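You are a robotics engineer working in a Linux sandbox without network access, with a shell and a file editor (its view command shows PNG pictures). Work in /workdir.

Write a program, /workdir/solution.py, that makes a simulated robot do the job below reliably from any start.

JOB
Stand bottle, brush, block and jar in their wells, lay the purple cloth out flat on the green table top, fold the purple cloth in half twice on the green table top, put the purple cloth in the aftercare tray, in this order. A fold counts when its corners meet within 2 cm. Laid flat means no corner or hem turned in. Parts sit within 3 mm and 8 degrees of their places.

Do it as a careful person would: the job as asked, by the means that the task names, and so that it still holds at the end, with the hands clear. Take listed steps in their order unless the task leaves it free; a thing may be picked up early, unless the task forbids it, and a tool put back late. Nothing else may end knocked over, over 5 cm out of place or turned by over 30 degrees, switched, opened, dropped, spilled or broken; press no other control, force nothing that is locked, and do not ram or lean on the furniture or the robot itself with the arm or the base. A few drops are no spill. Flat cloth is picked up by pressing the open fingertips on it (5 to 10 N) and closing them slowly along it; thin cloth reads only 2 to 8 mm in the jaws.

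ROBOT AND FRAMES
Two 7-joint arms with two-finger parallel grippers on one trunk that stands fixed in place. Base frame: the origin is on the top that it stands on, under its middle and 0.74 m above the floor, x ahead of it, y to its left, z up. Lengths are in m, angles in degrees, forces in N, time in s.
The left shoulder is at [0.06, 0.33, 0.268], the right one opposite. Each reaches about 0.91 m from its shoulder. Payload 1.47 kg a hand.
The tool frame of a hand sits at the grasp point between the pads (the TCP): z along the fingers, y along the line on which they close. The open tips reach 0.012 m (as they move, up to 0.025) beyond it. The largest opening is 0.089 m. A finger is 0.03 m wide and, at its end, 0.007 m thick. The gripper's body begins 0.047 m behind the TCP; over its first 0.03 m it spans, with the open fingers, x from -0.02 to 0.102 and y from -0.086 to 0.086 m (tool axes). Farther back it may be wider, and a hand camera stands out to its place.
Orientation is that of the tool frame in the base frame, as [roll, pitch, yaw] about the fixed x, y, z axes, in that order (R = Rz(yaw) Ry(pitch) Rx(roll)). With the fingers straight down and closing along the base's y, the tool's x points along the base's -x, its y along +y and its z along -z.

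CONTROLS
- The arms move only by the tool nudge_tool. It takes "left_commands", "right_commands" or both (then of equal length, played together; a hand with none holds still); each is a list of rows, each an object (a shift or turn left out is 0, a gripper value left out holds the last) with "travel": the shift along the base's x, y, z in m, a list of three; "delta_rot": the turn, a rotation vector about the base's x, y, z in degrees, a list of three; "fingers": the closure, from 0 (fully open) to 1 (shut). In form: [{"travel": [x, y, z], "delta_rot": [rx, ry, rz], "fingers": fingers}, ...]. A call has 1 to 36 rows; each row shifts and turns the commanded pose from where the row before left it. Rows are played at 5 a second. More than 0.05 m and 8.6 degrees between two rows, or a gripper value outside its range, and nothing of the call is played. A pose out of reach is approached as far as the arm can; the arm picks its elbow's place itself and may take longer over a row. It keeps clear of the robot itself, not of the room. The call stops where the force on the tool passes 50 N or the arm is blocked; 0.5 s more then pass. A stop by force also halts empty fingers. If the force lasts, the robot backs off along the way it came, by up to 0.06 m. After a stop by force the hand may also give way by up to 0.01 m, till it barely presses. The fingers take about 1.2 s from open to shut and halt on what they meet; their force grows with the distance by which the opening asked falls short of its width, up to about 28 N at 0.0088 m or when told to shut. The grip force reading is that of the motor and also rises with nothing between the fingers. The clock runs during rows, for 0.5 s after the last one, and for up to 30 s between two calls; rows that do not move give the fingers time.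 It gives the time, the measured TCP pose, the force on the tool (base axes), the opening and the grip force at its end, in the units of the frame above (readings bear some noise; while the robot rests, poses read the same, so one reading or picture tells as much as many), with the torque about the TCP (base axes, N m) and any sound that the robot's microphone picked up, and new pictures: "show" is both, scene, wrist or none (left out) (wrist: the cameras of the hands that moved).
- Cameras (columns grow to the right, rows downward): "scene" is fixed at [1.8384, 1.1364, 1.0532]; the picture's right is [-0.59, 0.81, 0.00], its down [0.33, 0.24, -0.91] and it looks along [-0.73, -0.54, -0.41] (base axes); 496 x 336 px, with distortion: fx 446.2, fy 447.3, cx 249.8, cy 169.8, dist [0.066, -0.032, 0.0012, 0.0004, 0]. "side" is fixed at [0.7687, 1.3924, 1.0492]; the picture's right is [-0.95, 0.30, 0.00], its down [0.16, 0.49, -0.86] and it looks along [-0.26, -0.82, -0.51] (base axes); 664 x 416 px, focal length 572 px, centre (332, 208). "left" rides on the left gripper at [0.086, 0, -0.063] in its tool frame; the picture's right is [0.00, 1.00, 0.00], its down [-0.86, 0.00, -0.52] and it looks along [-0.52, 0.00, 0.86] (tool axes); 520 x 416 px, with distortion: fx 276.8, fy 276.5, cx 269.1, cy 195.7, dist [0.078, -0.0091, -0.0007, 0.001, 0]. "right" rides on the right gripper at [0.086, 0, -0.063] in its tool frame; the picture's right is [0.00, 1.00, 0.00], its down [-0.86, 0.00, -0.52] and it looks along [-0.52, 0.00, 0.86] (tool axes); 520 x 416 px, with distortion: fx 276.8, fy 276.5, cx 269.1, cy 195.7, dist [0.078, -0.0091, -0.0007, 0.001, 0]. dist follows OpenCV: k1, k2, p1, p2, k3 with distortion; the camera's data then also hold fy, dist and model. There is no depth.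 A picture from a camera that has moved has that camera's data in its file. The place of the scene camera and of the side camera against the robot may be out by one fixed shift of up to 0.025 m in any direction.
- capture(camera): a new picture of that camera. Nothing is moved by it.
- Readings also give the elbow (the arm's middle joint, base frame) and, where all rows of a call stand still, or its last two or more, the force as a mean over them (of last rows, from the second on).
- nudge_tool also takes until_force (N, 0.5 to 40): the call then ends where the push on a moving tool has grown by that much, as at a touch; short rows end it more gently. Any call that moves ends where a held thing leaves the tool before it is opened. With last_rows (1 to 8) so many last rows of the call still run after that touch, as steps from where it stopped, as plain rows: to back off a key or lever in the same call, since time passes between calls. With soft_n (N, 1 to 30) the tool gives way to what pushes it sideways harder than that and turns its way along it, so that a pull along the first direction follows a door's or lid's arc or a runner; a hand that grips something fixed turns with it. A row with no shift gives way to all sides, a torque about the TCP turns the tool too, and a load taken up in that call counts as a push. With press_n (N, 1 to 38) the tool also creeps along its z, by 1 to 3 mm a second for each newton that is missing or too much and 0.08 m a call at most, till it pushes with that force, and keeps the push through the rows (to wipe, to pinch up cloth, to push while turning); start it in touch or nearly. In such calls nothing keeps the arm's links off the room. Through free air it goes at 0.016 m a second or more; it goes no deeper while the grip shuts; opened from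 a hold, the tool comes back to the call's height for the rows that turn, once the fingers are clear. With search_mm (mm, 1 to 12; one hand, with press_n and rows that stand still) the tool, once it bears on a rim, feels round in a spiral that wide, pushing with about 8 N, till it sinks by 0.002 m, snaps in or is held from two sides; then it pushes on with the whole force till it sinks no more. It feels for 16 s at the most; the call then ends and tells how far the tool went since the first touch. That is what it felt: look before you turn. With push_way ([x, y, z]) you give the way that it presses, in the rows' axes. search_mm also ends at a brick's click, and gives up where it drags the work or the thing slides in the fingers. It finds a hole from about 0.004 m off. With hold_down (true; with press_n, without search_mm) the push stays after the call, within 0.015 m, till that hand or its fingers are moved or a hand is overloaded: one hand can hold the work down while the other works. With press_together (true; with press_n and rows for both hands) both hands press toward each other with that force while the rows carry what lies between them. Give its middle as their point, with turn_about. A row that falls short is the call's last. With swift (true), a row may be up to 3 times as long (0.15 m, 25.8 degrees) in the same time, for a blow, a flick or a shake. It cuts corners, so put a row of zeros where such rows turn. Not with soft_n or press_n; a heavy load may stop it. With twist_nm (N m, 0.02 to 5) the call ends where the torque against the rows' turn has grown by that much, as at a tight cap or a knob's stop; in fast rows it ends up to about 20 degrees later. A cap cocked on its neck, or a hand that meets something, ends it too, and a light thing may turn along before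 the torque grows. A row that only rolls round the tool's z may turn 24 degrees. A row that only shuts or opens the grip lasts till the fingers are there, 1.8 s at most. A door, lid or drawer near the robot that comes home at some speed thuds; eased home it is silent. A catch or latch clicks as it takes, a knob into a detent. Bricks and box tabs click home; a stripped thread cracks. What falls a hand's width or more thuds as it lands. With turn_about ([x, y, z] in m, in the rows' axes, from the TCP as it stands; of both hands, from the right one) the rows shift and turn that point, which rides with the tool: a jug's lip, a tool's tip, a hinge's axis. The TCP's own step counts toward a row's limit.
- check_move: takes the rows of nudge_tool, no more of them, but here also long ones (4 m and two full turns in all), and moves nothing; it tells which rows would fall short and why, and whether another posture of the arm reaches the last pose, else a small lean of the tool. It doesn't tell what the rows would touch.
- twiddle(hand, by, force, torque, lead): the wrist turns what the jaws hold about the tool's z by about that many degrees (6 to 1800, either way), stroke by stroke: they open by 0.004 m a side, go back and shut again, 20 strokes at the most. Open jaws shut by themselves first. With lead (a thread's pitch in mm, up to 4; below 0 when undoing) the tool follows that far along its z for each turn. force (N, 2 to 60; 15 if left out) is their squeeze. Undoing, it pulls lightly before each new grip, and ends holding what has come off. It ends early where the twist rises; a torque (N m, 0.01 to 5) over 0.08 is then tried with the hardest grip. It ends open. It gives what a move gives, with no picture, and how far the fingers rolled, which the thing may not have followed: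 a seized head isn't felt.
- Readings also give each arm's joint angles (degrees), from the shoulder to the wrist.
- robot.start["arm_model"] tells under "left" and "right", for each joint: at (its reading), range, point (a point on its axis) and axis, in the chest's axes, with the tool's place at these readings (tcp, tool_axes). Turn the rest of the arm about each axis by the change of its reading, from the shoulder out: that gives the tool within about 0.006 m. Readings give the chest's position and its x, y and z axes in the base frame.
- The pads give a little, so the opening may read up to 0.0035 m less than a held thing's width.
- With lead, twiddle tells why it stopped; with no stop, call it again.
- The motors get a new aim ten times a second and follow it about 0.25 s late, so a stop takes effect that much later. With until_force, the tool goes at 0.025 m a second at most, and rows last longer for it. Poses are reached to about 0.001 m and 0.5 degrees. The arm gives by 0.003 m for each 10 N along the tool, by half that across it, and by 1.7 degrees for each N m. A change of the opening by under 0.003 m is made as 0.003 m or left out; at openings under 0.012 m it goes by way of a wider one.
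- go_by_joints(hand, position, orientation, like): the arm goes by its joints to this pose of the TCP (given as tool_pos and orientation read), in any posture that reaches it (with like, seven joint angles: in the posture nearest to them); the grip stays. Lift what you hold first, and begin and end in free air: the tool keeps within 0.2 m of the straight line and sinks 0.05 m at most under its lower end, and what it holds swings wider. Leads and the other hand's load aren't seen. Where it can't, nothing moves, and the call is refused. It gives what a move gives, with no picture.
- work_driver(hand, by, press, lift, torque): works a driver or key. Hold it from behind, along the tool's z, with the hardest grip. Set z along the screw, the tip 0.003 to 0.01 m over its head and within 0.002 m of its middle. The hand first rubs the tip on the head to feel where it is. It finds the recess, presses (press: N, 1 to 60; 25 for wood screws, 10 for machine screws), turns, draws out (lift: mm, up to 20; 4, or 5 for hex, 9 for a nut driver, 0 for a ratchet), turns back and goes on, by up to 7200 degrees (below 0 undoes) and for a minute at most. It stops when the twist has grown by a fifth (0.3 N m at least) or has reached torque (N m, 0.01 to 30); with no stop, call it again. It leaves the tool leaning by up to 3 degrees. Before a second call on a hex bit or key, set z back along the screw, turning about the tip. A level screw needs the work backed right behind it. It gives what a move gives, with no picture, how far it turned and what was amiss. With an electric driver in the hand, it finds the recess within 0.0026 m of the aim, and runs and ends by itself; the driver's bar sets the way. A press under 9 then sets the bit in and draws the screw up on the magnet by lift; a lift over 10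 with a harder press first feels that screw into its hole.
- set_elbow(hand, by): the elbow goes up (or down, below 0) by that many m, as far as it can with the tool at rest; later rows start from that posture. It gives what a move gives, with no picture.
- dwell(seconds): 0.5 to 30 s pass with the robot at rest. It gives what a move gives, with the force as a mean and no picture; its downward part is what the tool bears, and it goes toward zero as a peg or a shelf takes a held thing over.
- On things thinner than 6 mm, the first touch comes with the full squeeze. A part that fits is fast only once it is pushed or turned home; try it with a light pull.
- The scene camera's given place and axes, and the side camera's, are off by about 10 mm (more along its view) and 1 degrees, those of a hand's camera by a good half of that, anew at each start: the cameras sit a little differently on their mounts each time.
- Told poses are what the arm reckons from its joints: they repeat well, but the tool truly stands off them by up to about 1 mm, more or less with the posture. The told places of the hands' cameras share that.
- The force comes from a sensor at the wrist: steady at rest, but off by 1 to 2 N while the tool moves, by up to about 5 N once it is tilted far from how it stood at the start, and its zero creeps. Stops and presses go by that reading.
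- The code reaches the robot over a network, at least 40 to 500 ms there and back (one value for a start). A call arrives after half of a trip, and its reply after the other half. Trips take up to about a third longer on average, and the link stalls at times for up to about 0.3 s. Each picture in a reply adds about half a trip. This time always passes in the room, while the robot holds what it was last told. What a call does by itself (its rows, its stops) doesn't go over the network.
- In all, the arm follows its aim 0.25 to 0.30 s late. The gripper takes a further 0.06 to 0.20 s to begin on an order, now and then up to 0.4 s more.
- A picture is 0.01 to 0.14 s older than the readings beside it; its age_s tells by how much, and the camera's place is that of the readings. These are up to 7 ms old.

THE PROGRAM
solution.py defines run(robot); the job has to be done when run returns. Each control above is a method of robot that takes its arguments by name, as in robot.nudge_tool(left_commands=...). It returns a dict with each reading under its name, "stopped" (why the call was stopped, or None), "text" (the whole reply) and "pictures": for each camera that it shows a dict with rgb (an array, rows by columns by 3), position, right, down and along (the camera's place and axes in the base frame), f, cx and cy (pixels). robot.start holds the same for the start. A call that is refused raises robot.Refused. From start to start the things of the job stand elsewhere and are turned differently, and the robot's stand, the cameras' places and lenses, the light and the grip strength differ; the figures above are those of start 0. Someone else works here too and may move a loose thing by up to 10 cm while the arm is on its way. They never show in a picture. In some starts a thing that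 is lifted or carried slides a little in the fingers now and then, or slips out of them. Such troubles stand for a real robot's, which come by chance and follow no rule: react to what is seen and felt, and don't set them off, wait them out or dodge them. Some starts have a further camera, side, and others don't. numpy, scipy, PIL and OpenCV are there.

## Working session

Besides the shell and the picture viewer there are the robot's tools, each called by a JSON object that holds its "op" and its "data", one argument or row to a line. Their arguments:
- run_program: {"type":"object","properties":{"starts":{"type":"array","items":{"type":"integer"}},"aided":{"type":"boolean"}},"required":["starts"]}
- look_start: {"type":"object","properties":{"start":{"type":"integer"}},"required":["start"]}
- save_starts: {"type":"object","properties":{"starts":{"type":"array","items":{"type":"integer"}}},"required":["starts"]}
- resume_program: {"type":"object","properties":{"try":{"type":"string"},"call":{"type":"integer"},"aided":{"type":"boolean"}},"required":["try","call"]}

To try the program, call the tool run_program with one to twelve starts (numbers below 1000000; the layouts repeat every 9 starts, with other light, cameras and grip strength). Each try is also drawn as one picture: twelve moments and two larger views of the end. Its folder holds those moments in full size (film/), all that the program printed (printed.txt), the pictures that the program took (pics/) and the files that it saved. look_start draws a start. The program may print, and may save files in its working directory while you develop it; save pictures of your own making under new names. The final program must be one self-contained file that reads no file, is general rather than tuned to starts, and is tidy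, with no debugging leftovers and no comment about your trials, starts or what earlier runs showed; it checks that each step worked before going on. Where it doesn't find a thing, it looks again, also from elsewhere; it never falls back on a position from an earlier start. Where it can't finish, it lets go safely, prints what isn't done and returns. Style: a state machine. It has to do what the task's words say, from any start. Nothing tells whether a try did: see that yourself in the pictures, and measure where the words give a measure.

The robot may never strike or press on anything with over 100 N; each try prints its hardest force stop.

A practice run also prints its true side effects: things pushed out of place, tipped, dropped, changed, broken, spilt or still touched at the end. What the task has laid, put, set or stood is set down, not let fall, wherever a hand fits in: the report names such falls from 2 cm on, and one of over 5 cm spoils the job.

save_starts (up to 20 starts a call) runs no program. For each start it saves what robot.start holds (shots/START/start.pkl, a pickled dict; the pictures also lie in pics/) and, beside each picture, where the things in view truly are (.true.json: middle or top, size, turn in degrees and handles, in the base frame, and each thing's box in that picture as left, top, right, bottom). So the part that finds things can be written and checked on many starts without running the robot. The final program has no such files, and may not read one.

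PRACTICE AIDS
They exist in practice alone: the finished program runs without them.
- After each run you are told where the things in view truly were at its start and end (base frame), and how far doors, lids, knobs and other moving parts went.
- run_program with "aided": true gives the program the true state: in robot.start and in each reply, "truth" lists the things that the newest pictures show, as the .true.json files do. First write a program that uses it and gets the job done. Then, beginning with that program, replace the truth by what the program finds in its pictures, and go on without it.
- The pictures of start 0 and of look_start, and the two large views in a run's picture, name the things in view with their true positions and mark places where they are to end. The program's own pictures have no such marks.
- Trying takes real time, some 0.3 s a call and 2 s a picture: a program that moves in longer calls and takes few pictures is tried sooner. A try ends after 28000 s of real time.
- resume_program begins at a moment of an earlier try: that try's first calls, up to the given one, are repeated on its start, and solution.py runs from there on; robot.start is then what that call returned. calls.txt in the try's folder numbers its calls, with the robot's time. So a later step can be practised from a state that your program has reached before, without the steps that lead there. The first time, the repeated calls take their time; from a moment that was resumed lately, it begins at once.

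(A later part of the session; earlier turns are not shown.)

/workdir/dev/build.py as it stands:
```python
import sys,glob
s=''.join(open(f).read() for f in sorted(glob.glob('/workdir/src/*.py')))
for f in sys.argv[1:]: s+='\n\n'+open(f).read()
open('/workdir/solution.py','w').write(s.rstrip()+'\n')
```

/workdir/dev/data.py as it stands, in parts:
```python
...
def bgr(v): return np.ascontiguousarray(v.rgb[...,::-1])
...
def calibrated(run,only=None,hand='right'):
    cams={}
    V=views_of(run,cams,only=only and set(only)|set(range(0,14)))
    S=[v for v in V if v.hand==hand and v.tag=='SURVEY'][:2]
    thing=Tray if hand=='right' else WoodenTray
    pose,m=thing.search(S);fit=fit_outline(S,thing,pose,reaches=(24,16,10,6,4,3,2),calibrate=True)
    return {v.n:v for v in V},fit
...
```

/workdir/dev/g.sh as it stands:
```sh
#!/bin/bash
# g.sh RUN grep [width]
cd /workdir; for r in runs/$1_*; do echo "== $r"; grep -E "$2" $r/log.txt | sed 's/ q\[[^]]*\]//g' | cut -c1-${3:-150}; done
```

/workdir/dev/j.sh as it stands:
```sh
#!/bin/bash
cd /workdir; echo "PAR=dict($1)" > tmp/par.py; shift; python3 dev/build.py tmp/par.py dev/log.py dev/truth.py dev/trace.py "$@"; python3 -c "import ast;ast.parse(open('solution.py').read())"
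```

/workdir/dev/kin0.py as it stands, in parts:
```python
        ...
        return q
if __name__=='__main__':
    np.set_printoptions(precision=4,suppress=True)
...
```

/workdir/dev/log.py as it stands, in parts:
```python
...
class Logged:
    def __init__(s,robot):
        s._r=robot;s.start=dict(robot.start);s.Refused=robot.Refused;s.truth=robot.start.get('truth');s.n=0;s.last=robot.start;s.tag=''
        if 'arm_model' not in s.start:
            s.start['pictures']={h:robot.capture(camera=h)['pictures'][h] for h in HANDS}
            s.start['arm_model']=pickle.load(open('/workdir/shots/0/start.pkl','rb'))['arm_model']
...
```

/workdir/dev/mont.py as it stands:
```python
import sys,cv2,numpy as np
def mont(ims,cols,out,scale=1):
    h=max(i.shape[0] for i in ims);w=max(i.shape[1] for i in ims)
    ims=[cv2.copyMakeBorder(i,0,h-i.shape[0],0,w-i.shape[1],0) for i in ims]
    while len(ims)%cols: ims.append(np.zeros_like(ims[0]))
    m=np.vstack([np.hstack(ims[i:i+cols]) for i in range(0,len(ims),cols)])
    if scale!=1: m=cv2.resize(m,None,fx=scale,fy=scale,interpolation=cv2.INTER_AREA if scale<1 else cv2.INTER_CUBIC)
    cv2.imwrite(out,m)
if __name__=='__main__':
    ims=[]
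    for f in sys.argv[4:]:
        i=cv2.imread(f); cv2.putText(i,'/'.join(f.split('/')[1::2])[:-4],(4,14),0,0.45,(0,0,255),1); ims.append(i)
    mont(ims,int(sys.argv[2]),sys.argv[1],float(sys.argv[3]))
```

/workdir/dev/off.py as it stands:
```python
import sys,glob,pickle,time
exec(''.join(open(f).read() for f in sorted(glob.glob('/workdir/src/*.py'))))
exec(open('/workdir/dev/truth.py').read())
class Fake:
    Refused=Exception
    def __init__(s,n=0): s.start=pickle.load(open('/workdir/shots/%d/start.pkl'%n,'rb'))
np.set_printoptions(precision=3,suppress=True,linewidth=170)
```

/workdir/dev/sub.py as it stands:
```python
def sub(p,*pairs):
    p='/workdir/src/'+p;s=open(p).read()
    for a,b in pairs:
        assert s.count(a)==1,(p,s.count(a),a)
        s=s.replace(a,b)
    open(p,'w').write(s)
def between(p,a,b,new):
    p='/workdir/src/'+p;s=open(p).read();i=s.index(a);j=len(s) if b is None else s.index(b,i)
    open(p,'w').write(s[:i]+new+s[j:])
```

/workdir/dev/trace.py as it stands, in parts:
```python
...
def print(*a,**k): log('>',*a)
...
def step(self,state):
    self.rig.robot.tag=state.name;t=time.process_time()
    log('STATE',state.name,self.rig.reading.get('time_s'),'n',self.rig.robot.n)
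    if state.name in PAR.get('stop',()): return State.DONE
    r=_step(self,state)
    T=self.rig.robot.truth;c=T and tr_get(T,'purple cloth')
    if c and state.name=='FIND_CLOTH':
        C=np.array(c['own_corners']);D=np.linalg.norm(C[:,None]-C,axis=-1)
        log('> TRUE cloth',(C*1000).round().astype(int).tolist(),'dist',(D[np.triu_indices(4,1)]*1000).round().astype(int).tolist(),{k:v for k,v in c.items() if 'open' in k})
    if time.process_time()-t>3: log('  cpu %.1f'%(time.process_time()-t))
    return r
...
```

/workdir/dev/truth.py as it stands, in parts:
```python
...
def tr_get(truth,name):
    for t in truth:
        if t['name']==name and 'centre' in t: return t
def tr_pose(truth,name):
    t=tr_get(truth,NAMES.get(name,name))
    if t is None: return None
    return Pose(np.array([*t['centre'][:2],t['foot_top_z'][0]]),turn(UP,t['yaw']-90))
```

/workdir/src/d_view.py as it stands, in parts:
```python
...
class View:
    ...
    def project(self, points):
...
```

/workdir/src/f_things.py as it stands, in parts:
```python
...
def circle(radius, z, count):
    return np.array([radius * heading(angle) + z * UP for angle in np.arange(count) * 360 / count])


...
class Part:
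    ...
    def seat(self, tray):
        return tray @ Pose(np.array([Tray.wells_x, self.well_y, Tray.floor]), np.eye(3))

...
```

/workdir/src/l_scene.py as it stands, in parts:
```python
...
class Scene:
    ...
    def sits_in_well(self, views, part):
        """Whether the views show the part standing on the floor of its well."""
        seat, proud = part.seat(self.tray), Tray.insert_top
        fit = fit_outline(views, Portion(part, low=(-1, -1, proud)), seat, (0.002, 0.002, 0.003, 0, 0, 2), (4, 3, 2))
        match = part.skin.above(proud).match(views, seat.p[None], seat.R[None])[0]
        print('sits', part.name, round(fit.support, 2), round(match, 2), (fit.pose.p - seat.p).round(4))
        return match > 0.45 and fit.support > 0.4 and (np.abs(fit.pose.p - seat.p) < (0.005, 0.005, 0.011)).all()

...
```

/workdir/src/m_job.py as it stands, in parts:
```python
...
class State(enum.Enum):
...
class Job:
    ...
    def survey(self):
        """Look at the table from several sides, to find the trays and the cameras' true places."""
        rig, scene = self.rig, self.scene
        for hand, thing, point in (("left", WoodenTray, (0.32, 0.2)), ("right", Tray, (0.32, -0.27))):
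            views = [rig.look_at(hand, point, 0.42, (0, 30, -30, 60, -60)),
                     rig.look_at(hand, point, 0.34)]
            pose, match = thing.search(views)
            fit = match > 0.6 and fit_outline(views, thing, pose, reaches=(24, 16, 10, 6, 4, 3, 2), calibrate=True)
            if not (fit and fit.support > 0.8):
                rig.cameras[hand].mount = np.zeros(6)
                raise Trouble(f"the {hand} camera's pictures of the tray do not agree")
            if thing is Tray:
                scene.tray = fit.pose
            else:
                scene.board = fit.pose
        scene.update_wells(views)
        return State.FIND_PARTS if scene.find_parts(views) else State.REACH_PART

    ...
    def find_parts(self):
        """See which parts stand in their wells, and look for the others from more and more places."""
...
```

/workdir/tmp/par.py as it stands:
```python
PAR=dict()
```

```bash
cd /workdir && grep -B14 -A3 "did not close" runs/055_start19/log.txt | cut -c1-200; cat > tmp/a.py <<'E'
exec(open('/workdir/dev/data.py').read())
V,fit=calibrated('055_start19')
for n,v in V.items():
    t=tr_pose(v.truth,'jar')
    if 55<n<85: print(n,v.tag,t and t.p)
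cv2.imwrite('/workdir/tmp/m.png',np.hstack([bgr(V[n]) for n in V if 64<n<78]))
E
python3 tmp/a.py
```

```text
  #62 149s nudge {'until_force': 5} r p[0.1957, -0.3627, 0.0598] F[-0.1, -0.7, 1.1] w0.0300 q[-60, -20, 35, 166, -159, -32, 46] STOP stopped in row 10 (right hand): the force on the tool changed by as
  #63 151s nudge  r p[0.1957, -0.3626, 0.0598] F[-0.1, -0.4, 0.3] w0.0380 q[-60, -20, 35, 166, -159, -32, 46]  
  #64 153s nudge  r p[0.1952, -0.3629, 0.1301] F[-0.1, -0.4, 0.2] w0.0380 q[-57, -34, 28, 162, -160, -51, 45]  
STATE CHECK_PART 152.8 n 64
  #65 capture right CHECK_PART
> sits block 0.79 0.87 [0.0007 0.002  0.0044]
STATE REACH_PART 152.8 n 65
  #66 160s nudge  r p[0.4873, -0.2829, 0.1187] F[-0.2, -0.1, 0.6] w0.0795 q[-128, -58, 109, 90, -139, -75, 97]  
  #67 capture right REACH_PART
  cpu 3.4
STATE GRIP_PART 159.5 n 67
  #68 161s nudge  r p[0.4866, -0.282, 0.1189] F[-0.2, -0.3, 0.2] w0.0568 q[-128, -58, 109, 91, -139, -75, 97]  
  #69 165s nudge {'until_force': 6} r p[0.4869, -0.2821, 0.054] F[-0.3, -0.1, 0.6] w0.0568 q[-129, -62, 114, 93, -135, -69, 96]  
  #70 168s nudge  r p[0.4869, -0.2821, 0.054] F[-0.3, 0.0, 0.5] w0.0288 q[-129, -62, 114, 93, -135, -69, 96]  
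> GRIP_PART: the fingers did not close on the jar
  #71 169s nudge  r p[0.4869, -0.2821, 0.054] F[-0.3, -0.2, 0.4] w0.0408 q[-129, -62, 114, 93, -135, -69, 96]  
  #72 171s nudge  r p[0.4871, -0.2821, 0.1545] F[-0.2, -0.2, 0.2] w0.0408 q[-128, -55, 107, 88, -141, -79, 97]  
STATE FIND_PARTS 171.4 n 72
57 GRIP_PART [ 0.486 -0.286  0.   ]
60 SEAT_PART [ 0.486 -0.286  0.   ]
65 CHECK_PART [ 0.486 -0.286  0.   ]
67 REACH_PART [ 0.486 -0.286  0.   ]
74 FIND_PARTS [ 0.476 -0.234  0.   ]
77 FIND_PARTS [ 0.476 -0.234  0.   ]
79 FIND_PARTS [ 0.476 -0.234  0.   ]
81 FIND_PARTS [ 0.476 -0.234  0.   ]
83 FIND_PARTS [ 0.476 -0.234  0.   ]
```

```bash
cd /workdir && cat > tmp/e.py <<'E'
exec(open('/workdir/dev/sub.py').read())
sub('l_scene.py',("seat.p[None], seat.R[None])[0]","seat.p[None], seat.R[None], unseen=0.5)[0]"))
E
python3 tmp/e.py; dev/j.sh ""
```

```text
(no output)
```

{"op": "resume_program", "data": {
  "try": "054_start21",
  "call": 106,
  "aided": true
}}

```text
start 21: the program ran to its end; ended at 246 s after 0 calls; force stops 0; side effects: none; picture: runs/056_start21/film.png
truly, at the start (base frame, m): aftercare tray middle [0.369, -0.384, 0.014], turned 89.0 degrees; chain wash bottle middle [0.346, -0.155, 0.04], turned 124.0 degrees; chain brush middle [0.2, -0.131, 0.038], turned 78.0 degrees; buffing block middle [0.333, -0.235, 0.03], turned 71.0 degrees; polish jar middle [0.481, -0.157, 0.021], turned 67.0 degrees; purple cloth middle [0.341, 0.231, 0.015], its own corners [[0.459, 0.183, 0.006], [0.465, 0.319, 0.023], [0.198, 0.301, 0.006], [0.205, 0.143, 0.007]], 60% lying open; green table top top [0.185, -0.072, 0.0], turned -90.0 degrees; aftercare tray top [0.401, -0.384, 0.004], turned -91.0 degrees; wooden tray middle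 [0.303, 0.222, 0.009], turned 91.0 degrees
truly, at the end (base frame, m): aftercare tray middle [0.369, -0.385, 0.014], turned 88.0 degrees; chain wash bottle middle [0.274, -0.449, 0.044], turned 123.0 degrees; chain brush middle [0.276, -0.407, 0.042], turned 32.0 degrees; buffing block middle [0.276, -0.369, 0.034], turned 88.0 degrees; polish jar middle [0.279, -0.321, 0.025], turned 67.0 degrees; purple cloth middle [0.368, -0.132, 0.004], its own corners [[0.399, -0.141, 0.001], [0.494, 0.003, 0.002], [0.218, -0.023, 0.001], [0.281, -0.205, 0.002]], 79% lying open; green table top top [0.185, -0.072, 0.0], turned -90.0 degrees; aftercare tray top [0.4, -0.386, 0.004], turned -92.0 degrees; wooden tray middle [0.303, 0.222, 0.009], turned 91.0 degrees; battery pack middle [0.27, 0.468, 0.025], turned 90.0 degrees; red lead middle [0.385, 0.538, 0.003]; yellow lead middle [0.465, 0.538, 0.003]; lens stand middle [0.269, 0.57, 0.055], turned 90.0 degrees
```

```bash
cd /workdir && cat runs/056_start21/log.txt | tail; cat runs/056_start21/printed.txt | tail
```

```text
    try: LOGGED.append(Logged(robot));j=Job(LOGGED[0]);j.folds=PAR.get('folds');j.run()
                                        ~~~^^^^^^^^^^^
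  File "solution.py", line 1550, in __init__
    self.rig, self.scene = Rig(robot), Scene()
                           ~~~^^^^^^^
  File "solution.py", line 351, in __init__
    self.cameras = {h: Camera(robot.start["pictures"][h], self.pose(h)) for h in HANDS}
                              ~~~~~~~~~~~~~~~~~~~~~~~^^^
KeyError: 'left'
```

```bash
cd /workdir && sed -i "s/if 'arm_model' not in s.start:/if 'arm_model' not in s.start or 'left' not in s.start['pictures'] or 'right' not in s.start['pictures']:/" dev/log.py && dev/j.sh ""
```

```text
(no output)
```

{"op": "resume_program", "data": {
  "try": "054_start21",
  "call": 106,
  "aided": true
}}

```text
start 21: the program ran to its end; ended at 279 s after 15 calls; force stops 0; side effects: none; picture: runs/057_start21/film.png
truly, at the start (base frame, m): aftercare tray middle [0.369, -0.384, 0.014], turned 89.0 degrees; chain wash bottle middle [0.346, -0.155, 0.04], turned 124.0 degrees; chain brush middle [0.2, -0.131, 0.038], turned 78.0 degrees; buffing block middle [0.333, -0.235, 0.03], turned 71.0 degrees; polish jar middle [0.481, -0.157, 0.021], turned 67.0 degrees; purple cloth middle [0.341, 0.231, 0.015], its own corners [[0.459, 0.183, 0.006], [0.465, 0.319, 0.023], [0.198, 0.301, 0.006], [0.205, 0.143, 0.007]], 60% lying open; green table top top [0.185, -0.072, 0.0], turned -90.0 degrees; aftercare tray top [0.401, -0.384, 0.004], turned -91.0 degrees; wooden tray middle [0.303, 0.222, 0.009], turned 91.0 degrees
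truly, at the end (base frame, m): aftercare tray middle [0.369, -0.385, 0.014], turned 88.0 degrees; chain wash bottle middle [0.274, -0.449, 0.044], turned 123.0 degrees; chain brush middle [0.276, -0.407, 0.042], turned 32.0 degrees; buffing block middle [0.276, -0.369, 0.034], turned 88.0 degrees; polish jar middle [0.279, -0.321, 0.025], turned 67.0 degrees; purple cloth middle [0.368, -0.132, 0.004], its own corners [[0.399, -0.141, 0.001], [0.494, 0.003, 0.002], [0.218, -0.023, 0.001], [0.281, -0.205, 0.002]], 79% lying open; green table top top [0.185, -0.072, 0.0], turned -90.0 degrees; aftercare tray top [0.4, -0.386, 0.004], turned -92.0 degrees; wooden tray middle [0.303, 0.222, 0.009], turned 91.0 degrees; battery pack middle [0.27, 0.468, 0.025], turned 90.0 degrees; red lead middle [0.385, 0.538, 0.003]; lens stand middle [0.269, 0.57, 0.055], turned 90.0 degrees
```

```bash
cd /workdir && dev/g.sh 057 '^> [A-Z_]+:|STATE|Traceback|Error|^> (cloth|spot|draw|pair|pinched|scooped|TRUE cloth)' 200 | head -70
```

```text
== runs/057_start21
STATE SURVEY 245.3 n 0
STATE REACH_PART 278.9 n 13
Traceback (most recent call last):
KeyError: None
```

```bash
cd /workdir && cat > tmp/e.py <<'E'
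exec(open('/workdir/dev/sub.py').read())
sub('m_job.py',("        return State.FIND_PARTS if scene.find_parts(views) else State.REACH_PART","        return State.FIND_PARTS if scene.find_parts(views) or scene.seated else State.REACH_PART"))
E
python3 tmp/e.py; dev/j.sh ""; cat > dev/c.sh <<'E'
#!/bin/bash
cd /workdir; dev/g.sh $1 '^> [A-Z_]+:|STATE (LAY|FOLD|DRAW|MAKE|STOW|CHECK_T|FINI)|Traceback|Error|REFUSED|^> (cloth|pair|pinched|scooped|TRUE cloth)' ${2:-190} | sed 's/np.float64//g; s/{.left.: array.*//'
E
chmod +x dev/c.sh
```

```text
(no output)
```

{"op": "run_program", "data": {
  "starts": [19,21,26,27],
  "aided": true
}}

```text
start 19: the program ran to its end; ended at 312 s after 126 calls; force stops 0; side effects: none; picture: runs/058_start19/film.png
truly, at the start (base frame, m): aftercare tray middle [0.288, -0.376, 0.014], turned 89.0 degrees; chain wash bottle middle [0.164, -0.109, 0.04], turned 126.0 degrees; chain brush middle [0.238, -0.128, 0.038], turned 94.0 degrees; buffing block middle [0.415, -0.167, 0.03], turned 61.0 degrees; polish jar middle [0.486, -0.286, 0.021], turned 66.0 degrees; purple cloth middle [0.341, 0.232, 0.012], its own corners [[0.458, 0.135, 0.026], [0.464, 0.327, 0.003], [0.195, 0.302, 0.001], [0.205, 0.142, 0.007]], 63% lying open; green table top top [0.185, -0.072, 0.0], turned -90.0 degrees; aftercare tray top [0.32, -0.376, 0.004], turned -91.0 degrees; wooden tray middle [0.299, 0.153, 0.009], turned 81.0 degrees
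truly, at the end (base frame, m): aftercare tray middle [0.291, -0.375, 0.014], turned 89.0 degrees; chain wash bottle middle [0.197, -0.441, 0.044], turned 125.0 degrees; chain brush middle [0.199, -0.398, 0.042], turned 75.0 degrees; buffing block middle [0.198, -0.362, 0.034], turned 89.0 degrees; polish jar middle [0.201, -0.312, 0.025], turned 66.0 degrees; purple cloth middle [0.38, -0.122, 0.002], its own corners [[0.241, -0.258, 0.002], [0.46, -0.264, 0.001], [0.522, 0.002, 0.001], [0.249, 0.017, 0.004]], 91% lying open; green table top top [0.185, -0.072, 0.0], turned -90.0 degrees; aftercare tray top [0.323, -0.376, 0.004], turned -91.0 degrees; wooden tray middle [0.299, 0.153, 0.009], turned 81.0 degrees; battery pack middle [0.27, 0.468, 0.025], turned 90.0 degrees; red lead middle [0.385, 0.538, 0.003]; yellow lead middle [0.465, 0.538, 0.003]; lens stand middle [0.269, 0.57, 0.055], turned 90.0 degrees

start 21: the program ran to its end; ended at 352 s after 151 calls; force stops 0; side effects: none; picture: runs/058_start21/film.png
truly, at the start (base frame, m): aftercare tray middle [0.369, -0.384, 0.014], turned 89.0 degrees; chain wash bottle middle [0.346, -0.155, 0.04], turned 124.0 degrees; chain brush middle [0.2, -0.131, 0.038], turned 78.0 degrees; buffing block middle [0.333, -0.235, 0.03], turned 71.0 degrees; polish jar middle [0.481, -0.157, 0.021], turned 67.0 degrees; purple cloth middle [0.341, 0.231, 0.015], its own corners [[0.459, 0.183, 0.006], [0.465, 0.319, 0.023], [0.198, 0.301, 0.006], [0.205, 0.143, 0.007]], 60% lying open; green table top top [0.185, -0.072, 0.0], turned -90.0 degrees; aftercare tray top [0.401, -0.384, 0.004], turned -91.0 degrees; wooden tray middle [0.303, 0.222, 0.009], turned 91.0 degrees
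truly, at the end (base frame, m): aftercare tray middle [0.369, -0.384, 0.014], turned 89.0 degrees; chain wash bottle middle [0.275, -0.449, 0.044], turned 124.0 degrees; chain brush middle [0.277, -0.408, 0.042], turned 33.0 degrees; buffing block middle [0.277, -0.369, 0.034], turned 89.0 degrees; polish jar middle [0.278, -0.321, 0.025], turned 67.0 degrees; purple cloth middle [0.426, -0.108, 0.004], its own corners [[0.302, -0.251, 0.001], [0.495, -0.23, 0.008], [0.468, 0.028, 0.001], [0.301, 0.025, 0.003]], 77% lying open; green table top top [0.185, -0.072, 0.0], turned -90.0 degrees; aftercare tray top [0.401, -0.384, 0.004], turned -91.0 degrees; wooden tray middle [0.303, 0.222, 0.009], turned 91.0 degrees; battery pack middle [0.27, 0.468, 0.025], turned 90.0 degrees; red lead middle [0.385, 0.538, 0.003]; yellow lead middle [0.465, 0.538, 0.003]; lens stand middle [0.269, 0.57, 0.055], turned 90.0 degrees

start 26: the program ran to its end; ended at 327 s after 139 calls; force stops 0; side effects: none; picture: runs/058_start26/film.png
truly, at the start (base frame, m): aftercare tray middle [0.301, -0.399, 0.014], turned 85.0 degrees; chain wash bottle middle [0.176, -0.23, 0.04], turned 62.0 degrees; chain brush middle [0.257, -0.221, 0.038], turned 96.0 degrees; buffing block middle [0.328, -0.251, 0.03], turned 90.0 degrees; polish jar middle [0.472, -0.19, 0.021], turned 129.0 degrees; purple cloth middle [0.341, 0.238, 0.01], its own corners [[0.447, 0.18, 0.001], [0.468, 0.328, 0.003], [0.196, 0.3, 0.001], [0.207, 0.143, 0.007]], 61% lying open; green table top top [0.185, -0.072, 0.0], turned -90.0 degrees; aftercare tray top [0.333, -0.401, 0.004], turned -95.0 degrees; wooden tray middle [0.272, 0.119, 0.009], turned 103.0 degrees
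truly, at the end (base frame, m): aftercare tray middle [0.3, -0.399, 0.014], turned 86.0 degrees; chain wash bottle middle [0.203, -0.461, 0.044], turned 64.0 degrees; chain brush middle [0.206, -0.419, 0.042], turned 52.0 degrees; buffing block middle [0.208, -0.381, 0.034], turned 86.0 degrees; polish jar middle [0.213, -0.332, 0.025], turned 129.0 degrees; purple cloth middle [0.386, -0.133, 0.002], its own corners [[0.251, -0.276, 0.001], [0.517, -0.272, 0.001], [0.517, 0.003, 0.001], [0.249, 0.0, 0.001]], 97% lying open; green table top top [0.185, -0.072, 0.0], turned -90.0 degrees; aftercare tray top [0.332, -0.402, 0.004], turned -94.0 degrees; wooden tray middle [0.272, 0.138, 0.009], turned 98.0 degrees; battery pack middle [0.27, 0.468, 0.025], turned 90.0 degrees; red lead middle [0.385, 0.538, 0.003]; yellow lead middle [0.465, 0.538, 0.003]; lens stand middle [0.269, 0.57, 0.055], turned 90.0 degrees

start 27: the program ran to its end; ended at 428 s after 169 calls; force stops 0; side effects: none; picture: runs/058_start27/film.png
truly, at the start (base frame, m): aftercare tray middle [0.339, -0.394, 0.014], turned 86.0 degrees; chain wash bottle middle [0.187, -0.213, 0.04], turned 103.0 degrees; chain brush middle [0.267, -0.153, 0.038], turned 98.0 degrees; buffing block middle [0.357, -0.254, 0.03], turned 100.0 degrees; polish jar middle [0.466, -0.193, 0.021], turned 91.0 degrees; purple cloth middle [0.341, 0.232, 0.013], its own corners [[0.457, 0.168, 0.001], [0.467, 0.328, 0.003], [0.196, 0.3, 0.001], [0.206, 0.143, 0.007]], 62% lying open; green table top top [0.185, -0.072, 0.0], turned -90.0 degrees; aftercare tray top [0.371, -0.396, 0.004], turned -94.0 degrees; wooden tray middle [0.228, 0.145, 0.009], turned 85.0 degrees
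truly, at the end (base frame, m): aftercare tray middle [0.339, -0.394, 0.014], turned 85.0 degrees; chain wash bottle middle [0.242, -0.454, 0.044], turned 101.0 degrees; chain brush middle [0.244, -0.412, 0.042], turned 77.0 degrees; buffing block middle [0.249, -0.374, 0.034], turned 84.0 degrees; polish jar middle [0.252, -0.326, 0.025], turned 90.0 degrees; purple cloth middle [0.385, -0.139, 0.005], its own corners [[0.313, -0.249, 0.001], [0.519, -0.239, 0.002], [0.502, -0.024, 0.001], [0.252, -0.012, 0.001]], 77% lying open; green table top top [0.185, -0.072, 0.0], turned -90.0 degrees; aftercare tray top [0.371, -0.397, 0.004], turned -95.0 degrees; wooden tray middle [0.228, 0.145, 0.009], turned 85.0 degrees; battery pack middle [0.27, 0.468, 0.025], turned 90.0 degrees; red lead middle [0.385, 0.538, 0.003]; yellow lead middle [0.465, 0.538, 0.003]; lens stand middle [0.269, 0.57, 0.055], turned 90.0 degrees
```

```bash
cd /workdir; dev/c.sh 058 | head -120
```

```text
== runs/058_start19
> cloth [[0.2058, 0.1431], [0.4646, 0.1307], [0.4636, 0.3255], [0.1983, 0.3014]] [0.2592 0.1948 0.2664 0.1585] 0.626 [(0.016), (0.0229), (0.0423)]
> TRUE cloth [[458, 135, 26], [464, 327, 3], [195, 302, 1], [205, 142, 7]] dist [193, 313, 254, 270, 318, 160] {'lies_open': 0.63}
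STATE MAKE_ROOM 223.5 n 90
STATE DRAW_CLOTH 223.5 n 90
> pinched [0.0025]
> cloth [[0.3471, -0.2619], [0.4258, -0.2454], [0.4717, 0.0199], [0.2019, -0.0238]] [0.0804 0.2692 0.2733 0.2789] 0.755 [(0.0134), (0.0323)]
> TRUE cloth [[372, -175, 1], [473, 21, 3], [198, -24, 1], [366, -166, 1]] dist [221, 230, 11, 279, 215, 220] {'lies_open': 0.78}
STATE LAY_FLAT 256.2 n 103
> pair 0.032085772189606565 
> pinched [0.0027, 0.0025]
> cloth [[0.2423, -0.2559], [0.4863, -0.2628], [0.5202, 0.0014], [0.2512, 0.0168]] [0.2441 0.2664 0.2695 0.2728] 0.878 [(0.0085), (0.0138), (0.0245), 
> TRUE cloth [[241, -258, 2], [460, -264, 1], [522, 2, 1], [249, 17, 4]] dist [219, 383, 275, 273, 351, 273] {'lies_open': 0.91}
STATE LAY_FLAT 302.6 n 122
> pair 0.008 None
> LAY_FLAT: the arms cannot take this together
> cloth [[0.2417, -0.2558], [0.4871, -0.2616], [0.5199, 0.0008], [0.2496, 0.0154]] [0.2455 0.2644 0.2707 0.2713] 0.877 [(0.0087), (0.0141), (0.025), (
> TRUE cloth [[241, -258, 2], [460, -264, 1], [522, 2, 1], [249, 17, 4]] dist [219, 383, 275, 273, 351, 273] {'lies_open': 0.91}
STATE LAY_FLAT 306.8 n 124
> pair 0.008 None
> LAY_FLAT: the arms cannot take this together
> cloth [[0.2426, -0.2556], [0.486, -0.2629], [0.5203, 0.001], [0.2497, 0.0152]] [0.2435 0.2661 0.2709 0.271 ] 0.877 [(0.0074), (0.0135), (0.0247), (0
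> TRUE cloth [[241, -258, 2], [460, -264, 1], [522, 2, 1], [249, 17, 4]] dist [219, 383, 275, 273, 351, 273] {'lies_open': 0.91}
STATE LAY_FLAT 311.1 n 126
STATE FINISH 311.1 n 126
== runs/058_start21
> cloth [[0.2048, 0.1437], [0.4723, 0.1597], [0.4703, 0.3217], [0.1988, 0.2997]] [0.268  0.162  0.2724 0.1561] 0.61 [(0.0112), (0.0197), (0.0487)]
> TRUE cloth [[459, 183, 6], [465, 319, 23], [198, 301, 6], [205, 143, 7]] dist [137, 286, 257, 268, 314, 158] {'lies_open': 0.6}
STATE MAKE_ROOM 180.8 n 88
STATE DRAW_CLOTH 180.8 n 88
> pinched [0.0019]
> cloth [[0.3354, -0.2565], [0.4958, -0.1791], [0.4805, 0.0094], [0.2095, -0.0332]] [0.1781 0.1891 0.2743 0.2564] 0.791 [(0.0135)]
> TRUE cloth [[425, -158, 1], [481, 12, 3], [207, -31, 1], [367, -175, 1]] dist [179, 252, 60, 277, 219, 215] {'lies_open': 0.81}
STATE LAY_FLAT 215.5 n 101
> pair 0.032737465252164394 
> pinched [0.0025, 0.0025]
> cloth [[0.2538, -0.2486], [0.4938, -0.2461], [0.4916, 0.0291], [0.2475, 0.0208]] [0.24   0.2752 0.2442 0.2695] 0.857 [(0.0043), (0.0116), (0.037), (
> TRUE cloth [[251, -250, 1], [470, -247, 1], [472, 30, 1], [247, 23, 3]] dist [219, 357, 273, 277, 350, 225] {'lies_open': 0.89}
STATE LAY_FLAT 262.1 n 119
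> pair 0.03561865414483126 
> pinched [0.0025, 0.0028]
> cloth [[0.2772, -0.2457], [0.4909, -0.2456], [0.4911, 0.0291], [0.2757, 0.0253]] [0.2137 0.2748 0.2154 0.271 ] 0.772 [(0.0087), (0.0108)]
> TRUE cloth [[276, -249, 1], [484, -237, 11], [446, 29, 1], [274, 26, 3]] dist [209, 326, 275, 269, 337, 172] {'lies_open': 0.8}
STATE LAY_FLAT 307.9 n 135
> pair 0.03608863210890845 
> pinched [0.0068, 0.0053]
> cloth [[0.3029, -0.2493], [0.5041, -0.2476], [0.5194, 0.0219], [0.3011, 0.0233]] [0.2012 0.2699 0.2183 0.2726] 0.744 [(0.0075), (0.0138)]
> TRUE cloth [[302, -251, 1], [495, -230, 8], [468, 28, 1], [301, 25, 3]] dist [194, 325, 276, 260, 320, 167] {'lies_open': 0.77}
STATE LAY_FLAT 351.8 n 151
STATE FINISH 351.8 n 151
== runs/058_start26
> cloth [[0.2049, 0.1441], [0.4657, 0.1621], [0.4643, 0.3272], [0.1959, 0.2977]] [0.2614 0.1652 0.27   0.1538] 0.595 [(0.0134), (0.0274), (0.0467), (0
> TRUE cloth [[447, 180, 1], [468, 328, 3], [196, 300, 1], [207, 143, 7]] dist [149, 278, 243, 273, 320, 157] {'lies_open': 0.61}
STATE MAKE_ROOM 190.0 n 86
STATE DRAW_CLOTH 209.0 n 95
> pinched [0.0015]
> cloth [[0.3817, -0.2588], [0.5124, -0.2125], [0.5153, -0.0126], [0.2426, -0.032]] [0.1387 0.1999 0.2734 0.266 ] 0.705 [(0.0141), (0.044), (0.054)]
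> TRUE cloth [[472, -167, 1], [517, -10, 3], [240, -30, 1], [319, -169, 1]] dist [163, 269, 153, 278, 254, 160] {'lies_open': 0.71}
STATE LAY_FLAT 238.0 n 106
> pair 0.03790544026153361 
> pinched [0.0025, 0.0025]
> cloth [[0.2495, -0.276], [0.5124, -0.2762], [0.512, -0.0029], [0.2503, -0.0068]] [0.2628 0.2733 0.2617 0.2692] 0.948 [(0.0113), (0.0127), (0.0191), 
> TRUE cloth [[249, -279, 1], [515, -277, 1], [514, 0, 1], [248, -5, 1]] dist [266, 385, 274, 277, 381, 266] {'lies_open': 0.98}
STATE LAY_FLAT 280.1 n 121
> pair 0.03794885748362323 
> pinched [0.0025, 0.0025]
> cloth [[0.2506, -0.2721], [0.515, -0.2698], [0.5149, 0.0008], [0.2513, -0.0025]] [0.2644 0.2706 0.2637 0.2696] 0.952 [(0.0101), (0.0144), (0.0184), 
> TRUE cloth [[251, -276, 1], [517, -272, 1], [517, 3, 1], [249, 0, 1]] dist [266, 385, 276, 275, 382, 268] {'lies_open': 0.97}
STATE LAY_FLAT 322.8 n 137
> pair 0.008 None
> LAY_FLAT: the arms cannot take this together
> cloth [[0.2527, -0.2733], [0.5152, -0.2693], [0.5148, 0.0012], [0.2525, -0.0012]] [0.2626 0.2704 0.2623 0.2721] 0.952 [(0.0104), (0.0135), (0.0204), np.float6
> TRUE cloth [[251, -276, 1], [517, -272, 1], [517, 3, 1], [249, 0, 1]] dist [266, 385, 276, 275, 382, 268] {'lies_open': 0.97}
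STATE LAY_FLAT 326.9 n 139
STATE FINISH 326.9 n 139
== runs/058_start27
> cloth [[0.2046, 0.1437], [0.4696, 0.1562], [0.4643, 0.3261], [0.1972, 0.2996]] [0.2653 0.1699 0.2684 0.1561] 0.609 [(0.0142), (0.024), (0.0408), (0.
> TRUE cloth [[457, 168, 1], [467, 328, 3], [196, 300, 1], [206, 143, 7]] dist [160, 292, 252, 272, 320, 157] {'lies_open': 0.62}
STATE MAKE_ROOM 229.3 n 95
STATE DRAW_CLOTH 229.3 n 95
> pinched [0.0019]
> cloth [[0.3416, -0.2835], [0.4856, -0.1667], [0.4616, 0.0114], [0.226, -0.0384]] [0.1855 0.1797 0.2408 0.271 ] 0.687 [(0.0424), (0.0466)]
> TRUE cloth [[402, -162, 1], [462, 11, 3], [245, -24, 1], [324, -203, 1]] dist [183, 209, 88, 220, 255, 196] {'lies_open': 0.71}
STATE LAY_FLAT 262.1 n 108
> pair 0.02887463199017193 
> pinched [0.0027, 0.0019]
> cloth [[0.3284, -0.2945], [0.489, -0.2725], [0.4941, -0.006], [0.2567, -0.083]] [0.162  0.2666 0.2496 0.2233] 0.715 [(0.0314), (0.0393)]
> TRUE cloth [[404, -234, 1], [471, -2, 1], [253, -82, 1], [366, -257, 1]] dist [241, 214, 44, 232, 276, 208] {'lies_open': 0.74}
STATE LAY_FLAT 306.3 n 124
> pair 0.028376505975699462 
> pinched [0.0027, 0.0041]
> cloth [[0.3446, -0.2918], [0.506, -0.2694], [0.4963, -0.0103], [0.2829, -0.0737]] [0.163  0.2593 0.2226 0.2267] 0.683 []
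> TRUE cloth [[451, -283, 1], [473, -6, 1], [279, -73, 1], [378, -260, 1]] dist [278, 271, 77, 205, 271, 212] {'lies_open': 0.7}
STATE DRAW_CLOTH 349.8 n 139
> pinched [0.0]
> cloth [[0.3425, -0.3069], [0.5062, -0.2785], [0.4895, -0.0151], [0.2664, -0.1102]] [0.1661 0.2639 0.2425 0.2109] 0.683 [(0.0449)]
> TRUE cloth [[450, -290, 1], [470, -13, 1], [262, -110, 1], [379, -272, 1]] dist [278, 260, 73, 230, 275, 200] {'lies_open': 0.7}
STATE LAY_FLAT 379.2 n 151
> pair 0.017041984935652316 
> pinched [0.0027, 0.0041]
> cloth [[0.271, -0.2332], [0.5105, -0.2572], [0.5013, -0.0239], [0.2549, -0.0133]] [0.2407 0.2334 0.2467 0.2204] 0.742 [(0.0437), (0.0523), (0.0539)]
> TRUE cloth [[313, -249, 1], [519, -239, 2], [502, -24, 1], [252, -12, 1]] dist [206, 294, 245, 216, 350, 250] {'lies_open': 0.77}
STATE LAY_FLAT 427.4 n 169
STATE FINISH 427.4 n 169
```

```bash
cd /workdir && cat > dev/cl.py <<'E'
# cl.py RUN... : rectified top views of every FIND_CLOTH capture
exec(open('/workdir/dev/data.py').read())
def top(v,x0=0.14,x1=0.58,y0=-0.36,y1=0.08,res=0.00115,z=0.002):
    xs=np.arange(x1,x0,-res);ys=np.arange(y1,y0,-res)
    P=np.stack(np.broadcast_arrays(xs[:,None],ys[None,:],z),-1);px=v.project(P).astype(np.float32)
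    im=cv2.remap(bgr(v),px[...,0],px[...,1],cv2.INTER_CUBIC)
    c=v.truth and tr_get(v.truth,'purple cloth')
    if c:
        for p in c['own_corners']: cv2.circle(im,(int((y1-p[1])/res),int((x1-p[0])/res)),4,(0,255,255),1)
    return im
if __name__=='__main__':
    ims=[]
    for a in sys.argv[1:]:
        run,_,ns=a.partition(':');V,fit=calibrated(run)
        for n,v in V.items():
            if (str(n) in ns.split(',')) if ns else (v.tag=='FIND_CLOTH' and v.hand=='right'):
                im=top(v);cv2.putText(im,'%s #%d'%(run,n),(3,14),0,0.45,(0,0,0),1);ims.append(im)
    while len(ims)%4: ims.append(ims[0]*0)
    cv2.imwrite('/workdir/tmp/m.png',np.vstack([np.hstack(ims[i:i+4]) for i in range(0,len(ims),4)]))
E
for r in 19 21 26 27; do grep "capture right FIND_CLOTH" runs/058_start$r/log.txt | awk '{printf $1" "}'; echo; done; python3 dev/cl.py 058_start19:103,122 058_start21:101,119,135,151 058_start26:106,121 058_start27:108,124,139,151
```

```text
#103 #122 #124 #126 
#101 #119 #135 #151 
#106 #121 #137 #139 
#108 #124 #139 #151 #169 
```

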